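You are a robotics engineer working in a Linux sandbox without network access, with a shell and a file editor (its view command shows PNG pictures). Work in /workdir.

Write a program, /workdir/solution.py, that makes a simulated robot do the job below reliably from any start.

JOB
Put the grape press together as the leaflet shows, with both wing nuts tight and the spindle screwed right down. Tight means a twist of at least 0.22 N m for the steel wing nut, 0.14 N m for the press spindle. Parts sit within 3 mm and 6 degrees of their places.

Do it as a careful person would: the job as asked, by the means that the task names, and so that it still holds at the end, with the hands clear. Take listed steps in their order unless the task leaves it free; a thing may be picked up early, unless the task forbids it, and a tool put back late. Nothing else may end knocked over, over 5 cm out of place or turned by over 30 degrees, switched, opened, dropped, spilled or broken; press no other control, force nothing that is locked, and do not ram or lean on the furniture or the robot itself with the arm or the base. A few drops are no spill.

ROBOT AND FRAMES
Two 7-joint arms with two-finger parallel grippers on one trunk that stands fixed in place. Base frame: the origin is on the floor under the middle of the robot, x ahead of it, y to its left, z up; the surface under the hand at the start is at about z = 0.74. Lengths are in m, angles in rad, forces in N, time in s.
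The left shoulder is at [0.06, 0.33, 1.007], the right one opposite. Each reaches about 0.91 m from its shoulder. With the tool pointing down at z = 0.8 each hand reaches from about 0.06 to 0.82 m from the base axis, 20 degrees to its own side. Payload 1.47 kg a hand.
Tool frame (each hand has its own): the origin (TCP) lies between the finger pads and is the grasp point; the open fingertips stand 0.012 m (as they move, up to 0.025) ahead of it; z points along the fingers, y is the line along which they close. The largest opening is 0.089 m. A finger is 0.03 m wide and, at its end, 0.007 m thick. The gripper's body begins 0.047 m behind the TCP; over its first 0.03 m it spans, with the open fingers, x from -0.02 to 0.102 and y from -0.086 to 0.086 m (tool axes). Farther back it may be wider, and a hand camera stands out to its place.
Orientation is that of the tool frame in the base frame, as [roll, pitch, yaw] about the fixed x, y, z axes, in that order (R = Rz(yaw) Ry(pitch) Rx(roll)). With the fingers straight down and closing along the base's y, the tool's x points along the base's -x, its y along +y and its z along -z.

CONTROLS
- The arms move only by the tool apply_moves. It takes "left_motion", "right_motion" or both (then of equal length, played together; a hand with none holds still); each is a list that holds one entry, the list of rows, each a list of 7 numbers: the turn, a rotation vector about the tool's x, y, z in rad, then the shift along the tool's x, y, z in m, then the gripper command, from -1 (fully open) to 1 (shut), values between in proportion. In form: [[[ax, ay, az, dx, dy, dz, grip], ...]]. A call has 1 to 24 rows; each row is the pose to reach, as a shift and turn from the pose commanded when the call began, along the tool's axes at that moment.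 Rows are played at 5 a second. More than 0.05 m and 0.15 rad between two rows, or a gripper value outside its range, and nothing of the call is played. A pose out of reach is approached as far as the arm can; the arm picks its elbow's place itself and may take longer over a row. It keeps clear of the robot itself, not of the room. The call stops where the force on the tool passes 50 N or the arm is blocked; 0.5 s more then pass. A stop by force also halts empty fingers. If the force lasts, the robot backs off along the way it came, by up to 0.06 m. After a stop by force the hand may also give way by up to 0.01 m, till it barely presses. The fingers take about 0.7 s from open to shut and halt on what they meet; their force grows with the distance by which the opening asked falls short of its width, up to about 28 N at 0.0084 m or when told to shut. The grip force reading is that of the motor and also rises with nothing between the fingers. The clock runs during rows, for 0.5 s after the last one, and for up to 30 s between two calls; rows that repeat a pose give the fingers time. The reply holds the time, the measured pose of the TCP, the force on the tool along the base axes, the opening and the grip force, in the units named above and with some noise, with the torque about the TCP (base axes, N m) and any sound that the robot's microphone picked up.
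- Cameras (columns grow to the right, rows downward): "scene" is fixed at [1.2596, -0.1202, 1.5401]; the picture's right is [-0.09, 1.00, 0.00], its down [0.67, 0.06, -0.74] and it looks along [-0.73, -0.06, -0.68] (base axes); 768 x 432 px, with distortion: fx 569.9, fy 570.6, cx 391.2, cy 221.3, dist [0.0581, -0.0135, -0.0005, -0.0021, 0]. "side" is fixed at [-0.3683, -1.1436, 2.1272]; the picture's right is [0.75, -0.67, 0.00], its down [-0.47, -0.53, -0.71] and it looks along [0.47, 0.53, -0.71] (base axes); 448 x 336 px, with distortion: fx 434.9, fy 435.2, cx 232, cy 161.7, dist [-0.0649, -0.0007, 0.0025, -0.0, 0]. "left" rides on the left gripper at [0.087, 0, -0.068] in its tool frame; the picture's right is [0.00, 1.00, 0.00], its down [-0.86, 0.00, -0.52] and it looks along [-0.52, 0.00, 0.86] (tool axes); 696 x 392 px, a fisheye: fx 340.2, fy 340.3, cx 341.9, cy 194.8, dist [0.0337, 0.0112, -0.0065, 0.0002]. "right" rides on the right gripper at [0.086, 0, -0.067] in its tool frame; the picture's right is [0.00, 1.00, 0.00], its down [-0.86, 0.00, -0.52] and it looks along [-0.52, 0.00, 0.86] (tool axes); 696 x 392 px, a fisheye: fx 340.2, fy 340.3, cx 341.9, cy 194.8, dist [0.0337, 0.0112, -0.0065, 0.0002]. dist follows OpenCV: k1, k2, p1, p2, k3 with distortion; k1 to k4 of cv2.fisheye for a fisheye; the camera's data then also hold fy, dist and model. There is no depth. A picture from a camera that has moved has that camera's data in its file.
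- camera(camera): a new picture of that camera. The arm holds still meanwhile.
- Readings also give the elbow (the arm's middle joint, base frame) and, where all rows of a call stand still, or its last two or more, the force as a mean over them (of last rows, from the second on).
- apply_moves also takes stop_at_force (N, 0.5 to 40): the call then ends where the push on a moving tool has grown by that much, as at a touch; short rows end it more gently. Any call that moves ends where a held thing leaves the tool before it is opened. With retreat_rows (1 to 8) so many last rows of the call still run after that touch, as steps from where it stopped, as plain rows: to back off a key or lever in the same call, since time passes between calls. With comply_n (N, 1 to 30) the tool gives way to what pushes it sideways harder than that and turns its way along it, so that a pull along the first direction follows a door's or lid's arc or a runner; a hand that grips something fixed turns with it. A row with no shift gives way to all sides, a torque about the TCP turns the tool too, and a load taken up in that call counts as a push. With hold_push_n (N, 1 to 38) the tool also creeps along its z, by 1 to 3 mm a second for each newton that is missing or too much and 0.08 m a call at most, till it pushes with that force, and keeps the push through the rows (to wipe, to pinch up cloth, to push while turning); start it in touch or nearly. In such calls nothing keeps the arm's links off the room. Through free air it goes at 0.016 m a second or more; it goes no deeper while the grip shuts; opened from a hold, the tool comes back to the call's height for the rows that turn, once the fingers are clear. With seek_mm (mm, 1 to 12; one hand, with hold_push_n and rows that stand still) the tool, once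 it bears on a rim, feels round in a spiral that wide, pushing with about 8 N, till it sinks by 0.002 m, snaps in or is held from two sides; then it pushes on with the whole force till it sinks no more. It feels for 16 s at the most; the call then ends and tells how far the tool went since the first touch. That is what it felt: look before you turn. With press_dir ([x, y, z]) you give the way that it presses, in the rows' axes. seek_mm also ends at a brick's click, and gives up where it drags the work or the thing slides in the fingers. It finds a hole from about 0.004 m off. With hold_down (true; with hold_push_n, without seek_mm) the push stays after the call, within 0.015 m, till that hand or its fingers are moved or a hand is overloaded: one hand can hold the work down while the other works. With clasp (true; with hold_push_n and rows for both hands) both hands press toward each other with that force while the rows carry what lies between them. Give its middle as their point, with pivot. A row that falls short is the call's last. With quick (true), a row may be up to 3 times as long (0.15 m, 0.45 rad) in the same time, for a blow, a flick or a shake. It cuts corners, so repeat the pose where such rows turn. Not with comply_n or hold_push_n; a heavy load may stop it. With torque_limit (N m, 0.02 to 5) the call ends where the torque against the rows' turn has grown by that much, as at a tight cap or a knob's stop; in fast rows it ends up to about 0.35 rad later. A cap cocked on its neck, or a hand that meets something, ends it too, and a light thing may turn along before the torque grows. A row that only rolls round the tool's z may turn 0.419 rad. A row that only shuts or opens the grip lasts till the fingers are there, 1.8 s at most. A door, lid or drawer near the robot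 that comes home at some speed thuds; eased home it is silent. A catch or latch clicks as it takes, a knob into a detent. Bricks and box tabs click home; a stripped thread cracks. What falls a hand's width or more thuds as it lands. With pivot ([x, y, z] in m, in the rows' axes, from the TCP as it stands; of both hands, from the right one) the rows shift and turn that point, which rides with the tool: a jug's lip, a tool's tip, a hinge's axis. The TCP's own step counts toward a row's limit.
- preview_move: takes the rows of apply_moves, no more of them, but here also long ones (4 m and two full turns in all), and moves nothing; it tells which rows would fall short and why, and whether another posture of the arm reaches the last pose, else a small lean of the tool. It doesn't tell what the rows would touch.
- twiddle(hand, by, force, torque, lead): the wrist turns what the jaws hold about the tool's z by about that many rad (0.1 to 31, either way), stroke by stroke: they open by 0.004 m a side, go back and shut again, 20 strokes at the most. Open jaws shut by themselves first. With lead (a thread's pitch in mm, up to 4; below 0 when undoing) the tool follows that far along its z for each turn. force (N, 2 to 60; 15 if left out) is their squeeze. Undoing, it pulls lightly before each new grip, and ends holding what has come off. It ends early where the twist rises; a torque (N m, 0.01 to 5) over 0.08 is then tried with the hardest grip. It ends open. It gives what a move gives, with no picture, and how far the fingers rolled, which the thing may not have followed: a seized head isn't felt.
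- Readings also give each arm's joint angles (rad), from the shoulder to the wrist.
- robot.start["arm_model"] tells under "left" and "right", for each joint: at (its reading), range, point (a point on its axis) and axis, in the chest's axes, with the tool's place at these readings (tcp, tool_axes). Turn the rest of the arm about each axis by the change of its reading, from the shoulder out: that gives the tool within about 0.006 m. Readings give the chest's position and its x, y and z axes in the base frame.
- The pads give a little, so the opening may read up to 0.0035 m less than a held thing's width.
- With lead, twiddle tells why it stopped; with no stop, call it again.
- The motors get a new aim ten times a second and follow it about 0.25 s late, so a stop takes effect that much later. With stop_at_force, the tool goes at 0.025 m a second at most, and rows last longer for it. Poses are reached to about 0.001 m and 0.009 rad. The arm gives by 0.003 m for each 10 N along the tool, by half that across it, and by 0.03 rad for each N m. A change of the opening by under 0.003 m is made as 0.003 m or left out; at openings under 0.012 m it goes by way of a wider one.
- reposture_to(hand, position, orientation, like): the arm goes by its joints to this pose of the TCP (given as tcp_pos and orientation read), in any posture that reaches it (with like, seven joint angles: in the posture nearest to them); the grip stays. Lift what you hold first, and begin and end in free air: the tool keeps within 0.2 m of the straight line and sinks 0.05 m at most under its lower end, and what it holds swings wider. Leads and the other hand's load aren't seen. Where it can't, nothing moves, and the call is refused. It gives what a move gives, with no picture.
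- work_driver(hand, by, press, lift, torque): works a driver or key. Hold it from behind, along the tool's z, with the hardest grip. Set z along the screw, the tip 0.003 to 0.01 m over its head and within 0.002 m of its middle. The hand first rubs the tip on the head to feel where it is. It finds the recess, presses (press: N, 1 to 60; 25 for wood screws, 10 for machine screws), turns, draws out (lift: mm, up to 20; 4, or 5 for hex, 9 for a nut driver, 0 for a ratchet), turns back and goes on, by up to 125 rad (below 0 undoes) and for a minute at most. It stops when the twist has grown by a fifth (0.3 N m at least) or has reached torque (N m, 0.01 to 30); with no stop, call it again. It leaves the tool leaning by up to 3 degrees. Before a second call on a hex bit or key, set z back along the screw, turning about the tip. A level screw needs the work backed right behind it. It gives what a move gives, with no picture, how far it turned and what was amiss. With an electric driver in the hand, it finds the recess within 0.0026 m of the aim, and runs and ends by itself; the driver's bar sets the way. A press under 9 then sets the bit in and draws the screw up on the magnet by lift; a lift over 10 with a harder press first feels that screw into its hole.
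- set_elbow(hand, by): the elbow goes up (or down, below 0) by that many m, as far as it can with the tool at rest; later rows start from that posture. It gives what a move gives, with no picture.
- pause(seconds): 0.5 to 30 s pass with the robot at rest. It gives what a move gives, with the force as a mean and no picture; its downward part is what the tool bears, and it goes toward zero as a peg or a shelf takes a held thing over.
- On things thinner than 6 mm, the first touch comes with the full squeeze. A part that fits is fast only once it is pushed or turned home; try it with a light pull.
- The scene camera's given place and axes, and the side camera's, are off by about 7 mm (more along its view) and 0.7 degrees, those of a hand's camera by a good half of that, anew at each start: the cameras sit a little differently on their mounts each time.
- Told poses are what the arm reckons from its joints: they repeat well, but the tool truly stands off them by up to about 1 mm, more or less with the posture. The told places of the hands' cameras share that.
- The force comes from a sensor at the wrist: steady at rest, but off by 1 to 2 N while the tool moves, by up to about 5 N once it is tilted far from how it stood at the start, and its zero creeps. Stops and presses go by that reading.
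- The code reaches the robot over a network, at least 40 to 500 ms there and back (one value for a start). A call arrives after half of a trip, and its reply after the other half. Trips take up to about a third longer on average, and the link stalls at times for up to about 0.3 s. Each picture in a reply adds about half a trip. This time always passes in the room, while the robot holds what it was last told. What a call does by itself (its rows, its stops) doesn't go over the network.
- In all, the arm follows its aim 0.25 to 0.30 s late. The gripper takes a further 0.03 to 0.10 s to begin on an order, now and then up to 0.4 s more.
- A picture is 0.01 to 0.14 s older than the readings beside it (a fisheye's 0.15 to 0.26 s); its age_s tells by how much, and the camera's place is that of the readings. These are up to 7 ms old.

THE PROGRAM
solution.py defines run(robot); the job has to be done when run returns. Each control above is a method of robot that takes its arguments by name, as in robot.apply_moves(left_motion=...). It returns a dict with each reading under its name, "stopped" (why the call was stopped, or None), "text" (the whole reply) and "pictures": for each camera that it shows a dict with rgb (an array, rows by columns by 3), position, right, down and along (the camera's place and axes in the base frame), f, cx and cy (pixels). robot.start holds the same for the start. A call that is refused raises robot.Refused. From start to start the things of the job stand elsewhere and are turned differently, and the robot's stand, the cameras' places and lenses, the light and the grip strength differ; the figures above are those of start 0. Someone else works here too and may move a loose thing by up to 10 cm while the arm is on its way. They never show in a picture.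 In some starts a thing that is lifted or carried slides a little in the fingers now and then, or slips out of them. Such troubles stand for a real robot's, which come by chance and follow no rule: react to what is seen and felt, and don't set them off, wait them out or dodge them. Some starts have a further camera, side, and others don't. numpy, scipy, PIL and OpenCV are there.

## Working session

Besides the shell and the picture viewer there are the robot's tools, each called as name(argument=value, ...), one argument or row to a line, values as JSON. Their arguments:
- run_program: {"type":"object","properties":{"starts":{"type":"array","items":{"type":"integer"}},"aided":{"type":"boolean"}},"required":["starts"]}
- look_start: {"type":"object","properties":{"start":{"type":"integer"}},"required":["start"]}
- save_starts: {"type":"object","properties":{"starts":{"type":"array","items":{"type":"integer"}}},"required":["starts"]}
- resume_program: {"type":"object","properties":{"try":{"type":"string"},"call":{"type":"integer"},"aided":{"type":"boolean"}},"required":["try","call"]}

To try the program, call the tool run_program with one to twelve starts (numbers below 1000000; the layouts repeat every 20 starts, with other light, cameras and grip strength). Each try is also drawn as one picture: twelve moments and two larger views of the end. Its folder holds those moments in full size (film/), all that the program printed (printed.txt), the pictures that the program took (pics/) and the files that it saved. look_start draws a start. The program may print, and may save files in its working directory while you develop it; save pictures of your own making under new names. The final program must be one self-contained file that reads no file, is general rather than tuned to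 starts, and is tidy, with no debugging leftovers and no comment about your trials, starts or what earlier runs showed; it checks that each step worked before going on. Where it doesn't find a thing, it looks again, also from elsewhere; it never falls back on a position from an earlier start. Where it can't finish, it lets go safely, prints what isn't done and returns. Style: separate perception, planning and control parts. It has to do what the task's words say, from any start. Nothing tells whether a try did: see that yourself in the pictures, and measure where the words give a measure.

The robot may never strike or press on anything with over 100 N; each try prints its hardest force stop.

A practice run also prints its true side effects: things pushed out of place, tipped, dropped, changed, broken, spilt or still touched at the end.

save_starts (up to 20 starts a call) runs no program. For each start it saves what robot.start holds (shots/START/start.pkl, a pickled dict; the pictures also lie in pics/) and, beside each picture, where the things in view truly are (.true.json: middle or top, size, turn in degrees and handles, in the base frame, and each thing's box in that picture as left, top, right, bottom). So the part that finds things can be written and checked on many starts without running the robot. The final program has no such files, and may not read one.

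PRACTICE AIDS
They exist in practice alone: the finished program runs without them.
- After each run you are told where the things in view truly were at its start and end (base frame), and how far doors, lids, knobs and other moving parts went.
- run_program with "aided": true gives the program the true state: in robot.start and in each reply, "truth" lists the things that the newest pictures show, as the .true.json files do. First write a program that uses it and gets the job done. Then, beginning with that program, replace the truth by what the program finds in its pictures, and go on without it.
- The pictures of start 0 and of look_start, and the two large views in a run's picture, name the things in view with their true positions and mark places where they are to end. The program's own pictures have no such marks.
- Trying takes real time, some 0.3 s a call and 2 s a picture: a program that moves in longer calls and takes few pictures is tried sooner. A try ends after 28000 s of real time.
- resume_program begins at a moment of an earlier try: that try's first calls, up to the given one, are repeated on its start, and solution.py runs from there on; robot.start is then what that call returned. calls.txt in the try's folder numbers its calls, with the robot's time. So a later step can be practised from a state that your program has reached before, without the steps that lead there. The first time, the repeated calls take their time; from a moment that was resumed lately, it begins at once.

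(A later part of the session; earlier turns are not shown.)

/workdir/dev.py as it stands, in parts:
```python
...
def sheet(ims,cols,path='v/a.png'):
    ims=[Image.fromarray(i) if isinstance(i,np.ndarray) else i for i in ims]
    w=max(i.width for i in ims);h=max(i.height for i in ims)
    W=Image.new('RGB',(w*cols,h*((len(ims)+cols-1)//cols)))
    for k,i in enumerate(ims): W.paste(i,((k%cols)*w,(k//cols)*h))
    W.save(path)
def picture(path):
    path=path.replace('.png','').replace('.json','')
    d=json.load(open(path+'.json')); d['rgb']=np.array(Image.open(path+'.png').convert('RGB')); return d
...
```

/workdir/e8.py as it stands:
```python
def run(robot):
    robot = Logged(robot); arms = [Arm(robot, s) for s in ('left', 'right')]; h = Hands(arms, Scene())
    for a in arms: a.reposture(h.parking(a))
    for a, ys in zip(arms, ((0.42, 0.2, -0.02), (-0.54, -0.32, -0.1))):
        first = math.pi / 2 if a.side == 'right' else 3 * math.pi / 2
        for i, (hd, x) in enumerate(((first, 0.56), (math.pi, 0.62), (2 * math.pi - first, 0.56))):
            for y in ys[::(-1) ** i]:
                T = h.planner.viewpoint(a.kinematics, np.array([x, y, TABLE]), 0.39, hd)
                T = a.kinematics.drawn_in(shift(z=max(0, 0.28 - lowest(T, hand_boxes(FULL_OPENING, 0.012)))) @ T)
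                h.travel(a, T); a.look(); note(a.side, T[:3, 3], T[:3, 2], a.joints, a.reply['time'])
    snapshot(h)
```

run_program(
  starts=[0,1,2,3,4,5,6,7,8,9,10,11],
)

```text
start 0: the program ran to its end; ended at 84 s after 39 calls; force stops 0; side effects: none; picture: runs/022_start0/film.png
truly, at the start (base frame, m): oak stave middle [0.385, 0.109, 0.796], turned -86.0 degrees; oak stave middle [0.389, 0.061, 0.796], turned -86.0 degrees; oak stave middle [0.392, 0.013, 0.796], turned -86.0 degrees; oak stave middle [0.445, 0.113, 0.796], turned -86.0 degrees; oak stave middle [0.449, 0.065, 0.796], turned -86.0 degrees; oak stave middle [0.452, 0.017, 0.796], turned -86.0 degrees; oak stave middle [0.495, -0.383, 0.796], turned -103.0 degrees; oak stave middle [0.484, -0.429, 0.796], turned -103.0 degrees; oak stave middle [0.473, -0.476, 0.796], turned -103.0 degrees; oak stave middle [0.554, -0.397, 0.796], turned -103.0 degrees; oak stave middle [0.542, -0.443, 0.796], turned -103.0 degrees; oak stave middle [0.531, -0.49, 0.796], turned -103.0 degrees; pressing plate middle [0.593, 0.241, 0.773], turned 109.0 degrees; basket hoop middle [0.618, 0.059, 0.748], turned -89.0 degrees; press yoke middle [0.391, -0.185, 0.751], turned -91.0 degrees; brass collar middle [0.767, -0.475, 0.755], turned -53.0 degrees
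truly, at the end (base frame, m): oak stave middle [0.385, 0.109, 0.796], turned -86.0 degrees; oak stave middle [0.389, 0.061, 0.796], turned -86.0 degrees; oak stave middle [0.392, 0.013, 0.796], turned -86.0 degrees; oak stave middle [0.445, 0.113, 0.796], turned -86.0 degrees; oak stave middle [0.449, 0.065, 0.796], turned -86.0 degrees; oak stave middle [0.452, 0.017, 0.796], turned -86.0 degrees; oak stave middle [0.495, -0.383, 0.796], turned -103.0 degrees; oak stave middle [0.484, -0.429, 0.796], turned -103.0 degrees; oak stave middle [0.473, -0.476, 0.796], turned -103.0 degrees; oak stave middle [0.554, -0.397, 0.796], turned -103.0 degrees; oak stave middle [0.542, -0.443, 0.796], turned -103.0 degrees; oak stave middle [0.531, -0.49, 0.796], turned -103.0 degrees; pressing plate middle [0.593, 0.241, 0.773], turned 109.0 degrees; basket hoop middle [0.618, 0.059, 0.748], turned -89.0 degrees; press yoke middle [0.391, -0.185, 0.751], turned -91.0 degrees; brass collar middle [0.767, -0.475, 0.755], turned -53.0 degrees

start 1: the program ran to its end; ended at 87 s after 39 calls; force stops 0; side effects: none; picture: runs/022_start1/film.png
truly, at the start (base frame, m): oak stave middle [0.551, 0.211, 0.796], turned -89.0 degrees; oak stave middle [0.552, 0.163, 0.796], turned -89.0 degrees; oak stave middle [0.553, 0.115, 0.796], turned -89.0 degrees; oak stave middle [0.611, 0.212, 0.796], turned -89.0 degrees; oak stave middle [0.612, 0.164, 0.796], turned -89.0 degrees; oak stave middle [0.613, 0.116, 0.796], turned -89.0 degrees; oak stave middle [0.542, -0.339, 0.796], turned -88.0 degrees; oak stave middle [0.544, -0.387, 0.796], turned -88.0 degrees; oak stave middle [0.545, -0.435, 0.796], turned -88.0 degrees; oak stave middle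 [0.602, -0.337, 0.796], turned -88.0 degrees; oak stave middle [0.603, -0.384, 0.796], turned -88.0 degrees; oak stave middle [0.605, -0.432, 0.796], turned -88.0 degrees; pressing plate middle [0.706, 0.339, 0.773], turned 159.0 degrees; basket hoop middle [0.728, 0.133, 0.748], turned 96.0 degrees; press yoke middle [0.474, -0.021, 0.751], turned 85.0 degrees; brass collar middle [0.817, -0.309, 0.755], turned 26.0 degrees
truly, at the end (base frame, m): oak stave middle [0.551, 0.211, 0.796], turned -89.0 degrees; oak stave middle [0.552, 0.163, 0.796], turned -89.0 degrees; oak stave middle [0.553, 0.115, 0.796], turned -89.0 degrees; oak stave middle [0.611, 0.212, 0.796], turned -89.0 degrees; oak stave middle [0.612, 0.164, 0.796], turned -89.0 degrees; oak stave middle [0.613, 0.116, 0.796], turned -89.0 degrees; oak stave middle [0.542, -0.339, 0.796], turned -88.0 degrees; oak stave middle [0.544, -0.387, 0.796], turned -88.0 degrees; oak stave middle [0.545, -0.435, 0.796], turned -88.0 degrees; oak stave middle [0.602, -0.337, 0.796], turned -88.0 degrees; oak stave middle [0.603, -0.384, 0.796], turned -88.0 degrees; oak stave middle [0.605, -0.432, 0.796], turned -88.0 degrees; pressing plate middle [0.706, 0.339, 0.773], turned 159.0 degrees; basket hoop middle [0.728, 0.133, 0.748], turned 96.0 degrees; press yoke middle [0.474, -0.021, 0.751], turned 85.0 degrees; brass collar middle [0.817, -0.309, 0.755], turned 26.0 degrees

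start 2: the program ran to its end; ended at 82 s after 39 calls; force stops 0; side effects: none; picture: runs/022_start2/film.png
truly, at the start (base frame, m): oak stave middle [0.488, 0.067, 0.796], turned -90.0 degrees; oak stave middle [0.488, 0.019, 0.796], turned -90.0 degrees; oak stave middle [0.488, -0.029, 0.796], turned -90.0 degrees; oak stave middle [0.548, 0.066, 0.796], turned -90.0 degrees; oak stave middle [0.548, 0.018, 0.796], turned -90.0 degrees; oak stave middle [0.548, -0.03, 0.796], turned -90.0 degrees; oak stave middle [0.465, -0.423, 0.796], turned -87.0 degrees; oak stave middle [0.468, -0.471, 0.796], turned -87.0 degrees; oak stave middle [0.471, -0.519, 0.796], turned -87.0 degrees; oak stave middle [0.525, -0.42, 0.796], turned -87.0 degrees; oak stave middle [0.528, -0.468, 0.796], turned -87.0 degrees; oak stave middle [0.53, -0.515, 0.796], turned -87.0 degrees; pressing plate middle [0.532, 0.209, 0.773], turned 55.0 degrees; basket hoop middle [0.692, 0.051, 0.748], turned -87.0 degrees; press yoke middle [0.456, -0.235, 0.751], turned -87.0 degrees; brass collar middle [0.6, -0.352, 0.755], turned -141.0 degrees
truly, at the end (base frame, m): oak stave middle [0.488, 0.067, 0.796], turned -90.0 degrees; oak stave middle [0.488, 0.019, 0.796], turned -90.0 degrees; oak stave middle [0.488, -0.029, 0.796], turned -90.0 degrees; oak stave middle [0.548, 0.066, 0.796], turned -90.0 degrees; oak stave middle [0.548, 0.018, 0.796], turned -90.0 degrees; oak stave middle [0.548, -0.03, 0.796], turned -90.0 degrees; oak stave middle [0.465, -0.423, 0.796], turned -87.0 degrees; oak stave middle [0.468, -0.471, 0.796], turned -87.0 degrees; oak stave middle [0.471, -0.519, 0.796], turned -87.0 degrees; oak stave middle [0.525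, -0.42, 0.796], turned -87.0 degrees; oak stave middle [0.528, -0.468, 0.796], turned -87.0 degrees; oak stave middle [0.53, -0.515, 0.796], turned -87.0 degrees; pressing plate middle [0.532, 0.209, 0.773], turned 55.0 degrees; basket hoop middle [0.692, 0.051, 0.748], turned -87.0 degrees; press yoke middle [0.456, -0.235, 0.751], turned -87.0 degrees; brass collar middle [0.6, -0.352, 0.755], turned -141.0 degrees

start 3: the program ran to its end; ended at 74 s after 39 calls; force stops 0; side effects: none; picture: runs/022_start3/film.png
truly, at the start (base frame, m): oak stave middle [0.417, 0.081, 0.796], turned -90.0 degrees; oak stave middle [0.417, 0.033, 0.796], turned -90.0 degrees; oak stave middle [0.417, -0.015, 0.796], turned -90.0 degrees; oak stave middle [0.477, 0.081, 0.796], turned -90.0 degrees; oak stave middle [0.477, 0.033, 0.796], turned -90.0 degrees; oak stave middle [0.477, -0.015, 0.796], turned -90.0 degrees; oak stave middle [0.393, -0.439, 0.796], turned -89.0 degrees; oak stave middle [0.394, -0.487, 0.796], turned -89.0 degrees; oak stave middle [0.395, -0.535, 0.796], turned -89.0 degrees; oak stave middle [0.453, -0.437, 0.796], turned -89.0 degrees; oak stave middle [0.454, -0.485, 0.796], turned -89.0 degrees; oak stave middle [0.455, -0.533, 0.796], turned -89.0 degrees; pressing plate middle [0.501, 0.22, 0.773], turned 14.0 degrees; basket hoop middle [0.661, 0.138, 0.748], turned -98.0 degrees; press yoke middle [0.367, -0.197, 0.751], turned 91.0 degrees; brass collar middle [0.333, -0.502, 0.755], turned 121.0 degrees
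truly, at the end (base frame, m): oak stave middle [0.417, 0.081, 0.796], turned -90.0 degrees; oak stave middle [0.417, 0.033, 0.796], turned -90.0 degrees; oak stave middle [0.417, -0.015, 0.796], turned -90.0 degrees; oak stave middle [0.477, 0.081, 0.796], turned -90.0 degrees; oak stave middle [0.477, 0.033, 0.796], turned -90.0 degrees; oak stave middle [0.477, -0.015, 0.796], turned -90.0 degrees; oak stave middle [0.393, -0.439, 0.796], turned -89.0 degrees; oak stave middle [0.394, -0.487, 0.796], turned -89.0 degrees; oak stave middle [0.395, -0.535, 0.796], turned -89.0 degrees; oak stave middle [0.453, -0.437, 0.796], turned -89.0 degrees; oak stave middle [0.454, -0.485, 0.796], turned -89.0 degrees; oak stave middle [0.455, -0.533, 0.796], turned -89.0 degrees; pressing plate middle [0.501, 0.22, 0.773], turned 14.0 degrees; basket hoop middle [0.661, 0.138, 0.748], turned -98.0 degrees; press yoke middle [0.367, -0.197, 0.751], turned 91.0 degrees; brass collar middle [0.333, -0.502, 0.755], turned 121.0 degrees

start 4: the program ran to its end; ended at 81 s after 39 calls; force stops 0; side effects: none; picture: runs/022_start4/film.png
truly, at the start (base frame, m): oak stave middle [0.606, 0.105, 0.796], turned -125.0 degrees; oak stave middle [0.579, 0.066, 0.796], turned -125.0 degrees; oak stave middle [0.551, 0.026, 0.796], turned -125.0 degrees; oak stave middle [0.655, 0.071, 0.796], turned -125.0 degrees; oak stave middle [0.628, 0.032, 0.796], turned -125.0 degrees; oak stave middle [0.601, -0.008, 0.796], turned -125.0 degrees; oak stave middle [0.496, -0.376, 0.796], turned -95.0 degrees; oak stave middle [0.492, -0.424, 0.796], turned -95.0 degrees; oak stave middle [0.487, -0.471, 0.796], turned -95.0 degrees; oak stave middle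 [0.556, -0.382, 0.796], turned -95.0 degrees; oak stave middle [0.551, -0.429, 0.796], turned -95.0 degrees; oak stave middle [0.547, -0.477, 0.796], turned -95.0 degrees; pressing plate middle [0.505, 0.258, 0.773], turned 30.0 degrees; basket hoop middle [0.817, 0.179, 0.748], turned -151.0 degrees; press yoke middle [0.469, -0.168, 0.751], turned -91.0 degrees; brass collar middle [0.433, -0.529, 0.755], turned -55.0 degrees
truly, at the end (base frame, m): oak stave middle [0.606, 0.105, 0.796], turned -125.0 degrees; oak stave middle [0.579, 0.066, 0.796], turned -125.0 degrees; oak stave middle [0.551, 0.026, 0.796], turned -125.0 degrees; oak stave middle [0.655, 0.071, 0.796], turned -125.0 degrees; oak stave middle [0.628, 0.032, 0.796], turned -125.0 degrees; oak stave middle [0.601, -0.008, 0.796], turned -125.0 degrees; oak stave middle [0.496, -0.376, 0.796], turned -95.0 degrees; oak stave middle [0.492, -0.424, 0.796], turned -95.0 degrees; oak stave middle [0.487, -0.471, 0.796], turned -95.0 degrees; oak stave middle [0.556, -0.382, 0.796], turned -95.0 degrees; oak stave middle [0.551, -0.429, 0.796], turned -95.0 degrees; oak stave middle [0.547, -0.477, 0.796], turned -95.0 degrees; pressing plate middle [0.505, 0.258, 0.773], turned 30.0 degrees; basket hoop middle [0.817, 0.179, 0.748], turned -151.0 degrees; press yoke middle [0.469, -0.168, 0.751], turned -91.0 degrees; brass collar middle [0.433, -0.529, 0.755], turned -55.0 degrees

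start 5: the program ran to its end; ended at 74 s after 39 calls; force stops 0; side effects: none; picture: runs/022_start5/film.png
truly, at the start (base frame, m): oak stave middle [0.438, 0.226, 0.796], turned -90.0 degrees; oak stave middle [0.438, 0.178, 0.796], turned -90.0 degrees; oak stave middle [0.438, 0.13, 0.796], turned -90.0 degrees; oak stave middle [0.498, 0.226, 0.796], turned -90.0 degrees; oak stave middle [0.498, 0.178, 0.796], turned -90.0 degrees; oak stave middle [0.498, 0.13, 0.796], turned -90.0 degrees; oak stave middle [0.469, -0.286, 0.796], turned -86.0 degrees; oak stave middle [0.472, -0.334, 0.796], turned -86.0 degrees; oak stave middle [0.475, -0.382, 0.796], turned -86.0 degrees; oak stave middle [0.529, -0.283, 0.796], turned -86.0 degrees; oak stave middle [0.532, -0.331, 0.796], turned -86.0 degrees; oak stave middle [0.535, -0.378, 0.796], turned -86.0 degrees; pressing plate middle [0.856, 0.233, 0.773], turned -13.0 degrees; basket hoop middle [0.66, 0.207, 0.748], turned -92.0 degrees; press yoke middle [0.448, -0.082, 0.751], turned -97.0 degrees; brass collar middle [0.602, -0.321, 0.755], turned 47.0 degrees
truly, at the end (base frame, m): oak stave middle [0.438, 0.226, 0.796], turned -90.0 degrees; oak stave middle [0.438, 0.178, 0.796], turned -90.0 degrees; oak stave middle [0.438, 0.13, 0.796], turned -90.0 degrees; oak stave middle [0.498, 0.226, 0.796], turned -90.0 degrees; oak stave middle [0.498, 0.178, 0.796], turned -90.0 degrees; oak stave middle [0.498, 0.13, 0.796], turned -90.0 degrees; oak stave middle [0.469, -0.286, 0.796], turned -86.0 degrees; oak stave middle [0.472, -0.334, 0.796], turned -86.0 degrees; oak stave middle [0.475, -0.382, 0.796], turned -86.0 degrees; oak stave middle [0.529, -0.283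, 0.796], turned -86.0 degrees; oak stave middle [0.532, -0.331, 0.796], turned -86.0 degrees; oak stave middle [0.535, -0.378, 0.796], turned -86.0 degrees; pressing plate middle [0.856, 0.233, 0.773], turned -13.0 degrees; basket hoop middle [0.66, 0.207, 0.748], turned -92.0 degrees; press yoke middle [0.448, -0.082, 0.751], turned -97.0 degrees; brass collar middle [0.602, -0.321, 0.755], turned 47.0 degrees

start 6: the program ran to its end; ended at 76 s after 39 calls; force stops 0; side effects: none; picture: runs/022_start6/film.png
truly, at the start (base frame, m): oak stave middle [0.387, 0.264, 0.796], turned -86.0 degrees; oak stave middle [0.39, 0.216, 0.796], turned -86.0 degrees; oak stave middle [0.394, 0.168, 0.796], turned -86.0 degrees; oak stave middle [0.446, 0.268, 0.796], turned -86.0 degrees; oak stave middle [0.45, 0.22, 0.796], turned -86.0 degrees; oak stave middle [0.454, 0.172, 0.796], turned -86.0 degrees; oak stave middle [0.473, -0.299, 0.796], turned -78.0 degrees; oak stave middle [0.483, -0.346, 0.796], turned -78.0 degrees; oak stave middle [0.494, -0.393, 0.796], turned -78.0 degrees; oak stave middle [0.532, -0.286, 0.796], turned -78.0 degrees; oak stave middle [0.542, -0.333, 0.796], turned -78.0 degrees; oak stave middle [0.552, -0.38, 0.796], turned -78.0 degrees; pressing plate middle [0.757, 0.348, 0.773], turned 80.0 degrees; basket hoop middle [0.608, 0.176, 0.748], turned -92.0 degrees; press yoke middle [0.399, -0.025, 0.751], turned -90.0 degrees; brass collar middle [0.625, -0.287, 0.755], turned -172.0 degrees
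truly, at the end (base frame, m): oak stave middle [0.387, 0.264, 0.796], turned -86.0 degrees; oak stave middle [0.39, 0.216, 0.796], turned -86.0 degrees; oak stave middle [0.394, 0.168, 0.796], turned -86.0 degrees; oak stave middle [0.446, 0.268, 0.796], turned -86.0 degrees; oak stave middle [0.45, 0.22, 0.796], turned -86.0 degrees; oak stave middle [0.454, 0.172, 0.796], turned -86.0 degrees; oak stave middle [0.473, -0.299, 0.796], turned -78.0 degrees; oak stave middle [0.483, -0.346, 0.796], turned -78.0 degrees; oak stave middle [0.494, -0.393, 0.796], turned -78.0 degrees; oak stave middle [0.532, -0.286, 0.796], turned -78.0 degrees; oak stave middle [0.542, -0.333, 0.796], turned -78.0 degrees; oak stave middle [0.552, -0.38, 0.796], turned -78.0 degrees; pressing plate middle [0.757, 0.348, 0.773], turned 80.0 degrees; basket hoop middle [0.608, 0.176, 0.748], turned -92.0 degrees; press yoke middle [0.399, -0.025, 0.751], turned -90.0 degrees; brass collar middle [0.625, -0.287, 0.755], turned -172.0 degrees

start 7: the program ran to its end; ended at 80 s after 39 calls; force stops 0; side effects: none; picture: runs/022_start7/film.png
truly, at the start (base frame, m): oak stave middle [0.482, 0.309, 0.796], turned -109.0 degrees; oak stave middle [0.466, 0.264, 0.796], turned -109.0 degrees; oak stave middle [0.451, 0.219, 0.796], turned -109.0 degrees; oak stave middle [0.539, 0.29, 0.796], turned -109.0 degrees; oak stave middle [0.523, 0.245, 0.796], turned -109.0 degrees; oak stave middle [0.508, 0.199, 0.796], turned -109.0 degrees; oak stave middle [0.475, -0.206, 0.796], turned -101.0 degrees; oak stave middle [0.466, -0.254, 0.796], turned -101.0 degrees; oak stave middle [0.458, -0.301, 0.796], turned -101.0 degrees; oak stave middle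 [0.534, -0.217, 0.796], turned -101.0 degrees; oak stave middle [0.525, -0.264, 0.796], turned -101.0 degrees; oak stave middle [0.516, -0.312, 0.796], turned -101.0 degrees; pressing plate middle [0.613, 0.449, 0.773], turned 66.0 degrees; basket hoop middle [0.659, 0.254, 0.748], turned -87.0 degrees; press yoke middle [0.464, 0.014, 0.751], turned -91.0 degrees; brass collar middle [0.813, -0.35, 0.755], turned -17.0 degrees
truly, at the end (base frame, m): oak stave middle [0.482, 0.309, 0.796], turned -109.0 degrees; oak stave middle [0.466, 0.264, 0.796], turned -109.0 degrees; oak stave middle [0.451, 0.219, 0.796], turned -109.0 degrees; oak stave middle [0.539, 0.29, 0.796], turned -109.0 degrees; oak stave middle [0.523, 0.245, 0.796], turned -109.0 degrees; oak stave middle [0.508, 0.199, 0.796], turned -109.0 degrees; oak stave middle [0.475, -0.206, 0.796], turned -101.0 degrees; oak stave middle [0.466, -0.254, 0.796], turned -101.0 degrees; oak stave middle [0.458, -0.301, 0.796], turned -101.0 degrees; oak stave middle [0.534, -0.217, 0.796], turned -101.0 degrees; oak stave middle [0.525, -0.264, 0.796], turned -101.0 degrees; oak stave middle [0.516, -0.312, 0.796], turned -101.0 degrees; pressing plate middle [0.613, 0.449, 0.773], turned 66.0 degrees; basket hoop middle [0.659, 0.254, 0.748], turned -87.0 degrees; press yoke middle [0.464, 0.014, 0.751], turned -91.0 degrees; brass collar middle [0.813, -0.35, 0.755], turned -17.0 degrees

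start 8: the program ran to its end; ended at 89 s after 39 calls; force stops 0; side effects: none; picture: runs/022_start8/film.png
truly, at the start (base frame, m): oak stave middle [0.341, 0.125, 0.796], turned -94.0 degrees; oak stave middle [0.338, 0.077, 0.796], turned -94.0 degrees; oak stave middle [0.334, 0.029, 0.796], turned -94.0 degrees; oak stave middle [0.401, 0.121, 0.796], turned -94.0 degrees; oak stave middle [0.398, 0.073, 0.796], turned -94.0 degrees; oak stave middle [0.394, 0.025, 0.796], turned -94.0 degrees; oak stave middle [0.361, -0.346, 0.796], turned -88.0 degrees; oak stave middle [0.362, -0.394, 0.796], turned -88.0 degrees; oak stave middle [0.364, -0.442, 0.796], turned -88.0 degrees; oak stave middle [0.421, -0.344, 0.796], turned -88.0 degrees; oak stave middle [0.422, -0.392, 0.796], turned -88.0 degrees; oak stave middle [0.424, -0.44, 0.796], turned -88.0 degrees; pressing plate middle [0.434, 0.31, 0.773], turned -131.0 degrees; basket hoop middle [0.527, 0.078, 0.748], turned -102.0 degrees; press yoke middle [0.282, -0.196, 0.751], turned -91.0 degrees; brass collar middle [0.476, -0.41, 0.755], turned 172.0 degrees
truly, at the end (base frame, m): oak stave middle [0.341, 0.125, 0.796], turned -94.0 degrees; oak stave middle [0.338, 0.077, 0.796], turned -94.0 degrees; oak stave middle [0.334, 0.029, 0.796], turned -94.0 degrees; oak stave middle [0.401, 0.121, 0.796], turned -94.0 degrees; oak stave middle [0.398, 0.073, 0.796], turned -94.0 degrees; oak stave middle [0.394, 0.025, 0.796], turned -94.0 degrees; oak stave middle [0.361, -0.346, 0.796], turned -88.0 degrees; oak stave middle [0.362, -0.394, 0.796], turned -88.0 degrees; oak stave middle [0.364, -0.442, 0.796], turned -88.0 degrees; oak stave middle [0.421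, -0.344, 0.796], turned -88.0 degrees; oak stave middle [0.422, -0.392, 0.796], turned -88.0 degrees; oak stave middle [0.424, -0.44, 0.796], turned -88.0 degrees; pressing plate middle [0.434, 0.31, 0.773], turned -131.0 degrees; basket hoop middle [0.527, 0.078, 0.748], turned -102.0 degrees; press yoke middle [0.282, -0.196, 0.751], turned -91.0 degrees; brass collar middle [0.476, -0.41, 0.755], turned 172.0 degrees

start 9: the program ran to its end; ended at 76 s after 39 calls; force stops 0; side effects: none; picture: runs/022_start9/film.png
truly, at the start (base frame, m): oak stave middle [0.316, 0.168, 0.796], turned -86.0 degrees; oak stave middle [0.32, 0.12, 0.796], turned -86.0 degrees; oak stave middle [0.323, 0.072, 0.796], turned -86.0 degrees; oak stave middle [0.376, 0.172, 0.796], turned -86.0 degrees; oak stave middle [0.38, 0.124, 0.796], turned -86.0 degrees; oak stave middle [0.383, 0.076, 0.796], turned -86.0 degrees; oak stave middle [0.357, -0.302, 0.796], turned -115.0 degrees; oak stave middle [0.336, -0.345, 0.796], turned -115.0 degrees; oak stave middle [0.316, -0.389, 0.796], turned -115.0 degrees; oak stave middle [0.411, -0.328, 0.796], turned -115.0 degrees; oak stave middle [0.391, -0.371, 0.796], turned -115.0 degrees; oak stave middle [0.37, -0.415, 0.796], turned -115.0 degrees; pressing plate middle [0.474, 0.384, 0.773], turned 69.0 degrees; basket hoop middle [0.53, 0.177, 0.748], turned 79.0 degrees; press yoke middle [0.303, -0.125, 0.751], turned -87.0 degrees; brass collar middle [0.529, -0.298, 0.755], turned -63.0 degrees
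truly, at the end (base frame, m): oak stave middle [0.316, 0.168, 0.796], turned -86.0 degrees; oak stave middle [0.32, 0.12, 0.796], turned -86.0 degrees; oak stave middle [0.323, 0.072, 0.796], turned -86.0 degrees; oak stave middle [0.376, 0.172, 0.796], turned -86.0 degrees; oak stave middle [0.38, 0.124, 0.796], turned -86.0 degrees; oak stave middle [0.383, 0.076, 0.796], turned -86.0 degrees; oak stave middle [0.357, -0.302, 0.796], turned -115.0 degrees; oak stave middle [0.336, -0.345, 0.796], turned -115.0 degrees; oak stave middle [0.316, -0.389, 0.796], turned -115.0 degrees; oak stave middle [0.411, -0.328, 0.796], turned -115.0 degrees; oak stave middle [0.391, -0.371, 0.796], turned -115.0 degrees; oak stave middle [0.37, -0.415, 0.796], turned -115.0 degrees; pressing plate middle [0.474, 0.384, 0.773], turned 69.0 degrees; basket hoop middle [0.53, 0.177, 0.748], turned 79.0 degrees; press yoke middle [0.303, -0.125, 0.751], turned -87.0 degrees; brass collar middle [0.529, -0.298, 0.755], turned -63.0 degrees

start 10: the program ran to its end; ended at 76 s after 39 calls; force stops 0; side effects: none; picture: runs/022_start10/film.png
truly, at the start (base frame, m): oak stave middle [0.394, 0.169, 0.796], turned -91.0 degrees; oak stave middle [0.393, 0.121, 0.796], turned -91.0 degrees; oak stave middle [0.393, 0.073, 0.796], turned -91.0 degrees; oak stave middle [0.454, 0.168, 0.796], turned -91.0 degrees; oak stave middle [0.453, 0.12, 0.796], turned -91.0 degrees; oak stave middle [0.453, 0.072, 0.796], turned -91.0 degrees; oak stave middle [0.447, -0.387, 0.796], turned -88.0 degrees; oak stave middle [0.449, -0.435, 0.796], turned -88.0 degrees; oak stave middle [0.451, -0.483, 0.796], turned -88.0 degrees; oak stave middle [0.507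, -0.385, 0.796], turned -88.0 degrees; oak stave middle [0.509, -0.433, 0.796], turned -88.0 degrees; oak stave middle [0.511, -0.481, 0.796], turned -88.0 degrees; pressing plate middle [0.709, 0.27, 0.773], turned -8.0 degrees; basket hoop middle [0.62, 0.087, 0.748], turned -100.0 degrees; press yoke middle [0.411, -0.111, 0.751], turned -87.0 degrees; brass collar middle [0.511, -0.309, 0.755], turned 20.0 degrees
truly, at the end (base frame, m): oak stave middle [0.394, 0.169, 0.796], turned -91.0 degrees; oak stave middle [0.393, 0.121, 0.796], turned -91.0 degrees; oak stave middle [0.393, 0.073, 0.796], turned -91.0 degrees; oak stave middle [0.454, 0.168, 0.796], turned -91.0 degrees; oak stave middle [0.453, 0.12, 0.796], turned -91.0 degrees; oak stave middle [0.453, 0.072, 0.796], turned -91.0 degrees; oak stave middle [0.447, -0.387, 0.796], turned -88.0 degrees; oak stave middle [0.449, -0.435, 0.796], turned -88.0 degrees; oak stave middle [0.451, -0.483, 0.796], turned -88.0 degrees; oak stave middle [0.507, -0.385, 0.796], turned -88.0 degrees; oak stave middle [0.509, -0.433, 0.796], turned -88.0 degrees; oak stave middle [0.511, -0.481, 0.796], turned -88.0 degrees; pressing plate middle [0.709, 0.27, 0.773], turned -8.0 degrees; basket hoop middle [0.62, 0.087, 0.748], turned -100.0 degrees; press yoke middle [0.411, -0.111, 0.751], turned -87.0 degrees; brass collar middle [0.511, -0.309, 0.755], turned 20.0 degrees

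start 11: the program ran to its end; ended at 83 s after 39 calls; force stops 0; side effects: none; picture: runs/022_start11/film.png
truly, at the start (base frame, m): oak stave middle [0.477, 0.097, 0.796], turned -85.0 degrees; oak stave middle [0.481, 0.05, 0.796], turned -85.0 degrees; oak stave middle [0.485, 0.002, 0.796], turned -85.0 degrees; oak stave middle [0.537, 0.102, 0.796], turned -85.0 degrees; oak stave middle [0.541, 0.054, 0.796], turned -85.0 degrees; oak stave middle [0.545, 0.006, 0.796], turned -85.0 degrees; oak stave middle [0.457, -0.423, 0.796], turned -99.0 degrees; oak stave middle [0.449, -0.47, 0.796], turned -99.0 degrees; oak stave middle [0.441, -0.518, 0.796], turned -99.0 degrees; oak stave middle [0.516, -0.433, 0.796], turned -99.0 degrees; oak stave middle [0.508, -0.48, 0.796], turned -99.0 degrees; oak stave middle [0.5, -0.527, 0.796], turned -99.0 degrees; pressing plate middle [0.573, 0.212, 0.773], turned 166.0 degrees; basket hoop middle [0.68, 0.015, 0.748], turned -88.0 degrees; press yoke middle [0.472, -0.212, 0.751], turned -88.0 degrees; brass collar middle [0.501, -0.364, 0.755], turned 162.0 degrees
truly, at the end (base frame, m): oak stave middle [0.477, 0.097, 0.796], turned -85.0 degrees; oak stave middle [0.481, 0.05, 0.796], turned -85.0 degrees; oak stave middle [0.485, 0.002, 0.796], turned -85.0 degrees; oak stave middle [0.537, 0.102, 0.796], turned -85.0 degrees; oak stave middle [0.541, 0.054, 0.796], turned -85.0 degrees; oak stave middle [0.545, 0.006, 0.796], turned -85.0 degrees; oak stave middle [0.457, -0.423, 0.796], turned -99.0 degrees; oak stave middle [0.449, -0.47, 0.796], turned -99.0 degrees; oak stave middle [0.441, -0.518, 0.796], turned -99.0 degrees; oak stave middle [0.516, -0.433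, 0.796], turned -99.0 degrees; oak stave middle [0.508, -0.48, 0.796], turned -99.0 degrees; oak stave middle [0.5, -0.527, 0.796], turned -99.0 degrees; pressing plate middle [0.573, 0.212, 0.773], turned 166.0 degrees; basket hoop middle [0.68, 0.015, 0.748], turned -88.0 degrees; press yoke middle [0.472, -0.212, 0.751], turned -88.0 degrees; brass collar middle [0.501, -0.364, 0.755], turned 162.0 degrees
```

```bash
cd /workdir; ls runs | tail -12 | tr '\n' ' '; cat runs/022_start3/notes.txt | cut -c1-150
```

```text
022_start0 022_start1 022_start10 022_start11 022_start2 022_start3 022_start4 022_start5 022_start6 022_start7 022_start8 022_start9 left [0.56  0.466 1.039] [ 0.  0. -1.] [-0.433  0.138  0.185  1.67  -0.03   1.339  1.33 ] 9.9
left [0.56  0.246 1.039] [ 0.  0. -1.] [-0.171  0.094  0.358  1.731 -0.04   1.318  1.765] 13.1
left [0.56  0.026 1.039] [ 0.  0. -1.] [ 0.152  0.433  0.536  1.321 -0.213  1.443  2.243] 16.3
left [ 0.64  -0.004  1.041] [ 0.085 -0.053 -0.995] [ 0.215  0.771  0.663  0.848 -0.456  1.536  0.698] 20.7
left [0.666 0.2   1.039] [ 0.  0. -1.] [-0.194  0.625  0.686  1.082 -0.384  1.55   0.396] 23.9
left [0.666 0.42  1.039] [ 0.  0. -1.] [-0.583  0.588  0.698  1.147 -0.367  1.524  0.045] 27.0
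left [0.56  0.374 1.039] [ 0.  0. -1.] [-1.096  0.159  1.084  1.738 -0.141  1.333 -1.555] 31.4
left [0.56  0.154 1.039] [ 0.  0. -1.] [-0.604  0.344  1.126  1.613 -0.316  1.391 -1.016] 34.5
left [ 0.56  -0.066  1.039] [ 0.  0. -1.] [ 0.255  0.784  0.883  0.901 -0.585  1.662 -0.661] 37.7
right [ 0.56  -0.586  1.039] [ 0.  0. -1.] [-0.476  0.29   0.009  1.468 -0.005  1.384  1.096] 46.6
right [ 0.56  -0.366  1.039] [ 0.  0. -1.] [-0.223  0.079  0.155  1.742 -0.007  1.325  1.504] 49.8
right [ 0.56  -0.146  1.039] [ 0.  0. -1.] [ 0.056  0.201  0.335  1.602 -0.068  1.353  1.972] 52.9
right [ 0.666 -0.1    1.039] [ 0.  0. -1.] [ 0.133  0.771  0.525  0.784 -0.354  1.655  0.501] 57.3
right [ 0.666 -0.32   1.039] [ 0.  0. -1.] [-0.337  0.524  0.536  1.192 -0.26   1.487  0.155] 60.4
right [ 0.666 -0.54   1.039] [ 0.  0. -1.] [-0.543  0.691  0.412  0.895 -0.257  1.592 -0.227] 63.6
right [ 0.56  -0.494  1.039] [ 0.  0. -1.] [-0.963  0.213  0.73   1.63  -0.147  1.354 -1.778] 68.0
right [ 0.56  -0.274  1.039] [ 0.  0. -1.] [-0.792  0.136  0.967  1.738 -0.117  1.33  -1.372] 71.1
right [ 0.56  -0.054  1.039] [ 0.  0. -1.] [-0.192  0.48   0.944  1.396 -0.382  1.457 -0.829] 74.3
```

```bash
cd /workdir
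python3 - <<'E'
from dev import *
ims=[]
for n,k in ((1,13),(2,12),(3,10),(5,13),(6,16),(7,4),(9,13),(11,13)):
    f=sorted(glob.glob(f'runs/022_start{n}/pics/*.png'),key=lambda p:int(os.path.basename(p).split('_')[0]))[-18:]; ims.append(picture(f[k])['rgb'])
sheet(ims,2)
E
```

```text
(no output)
```

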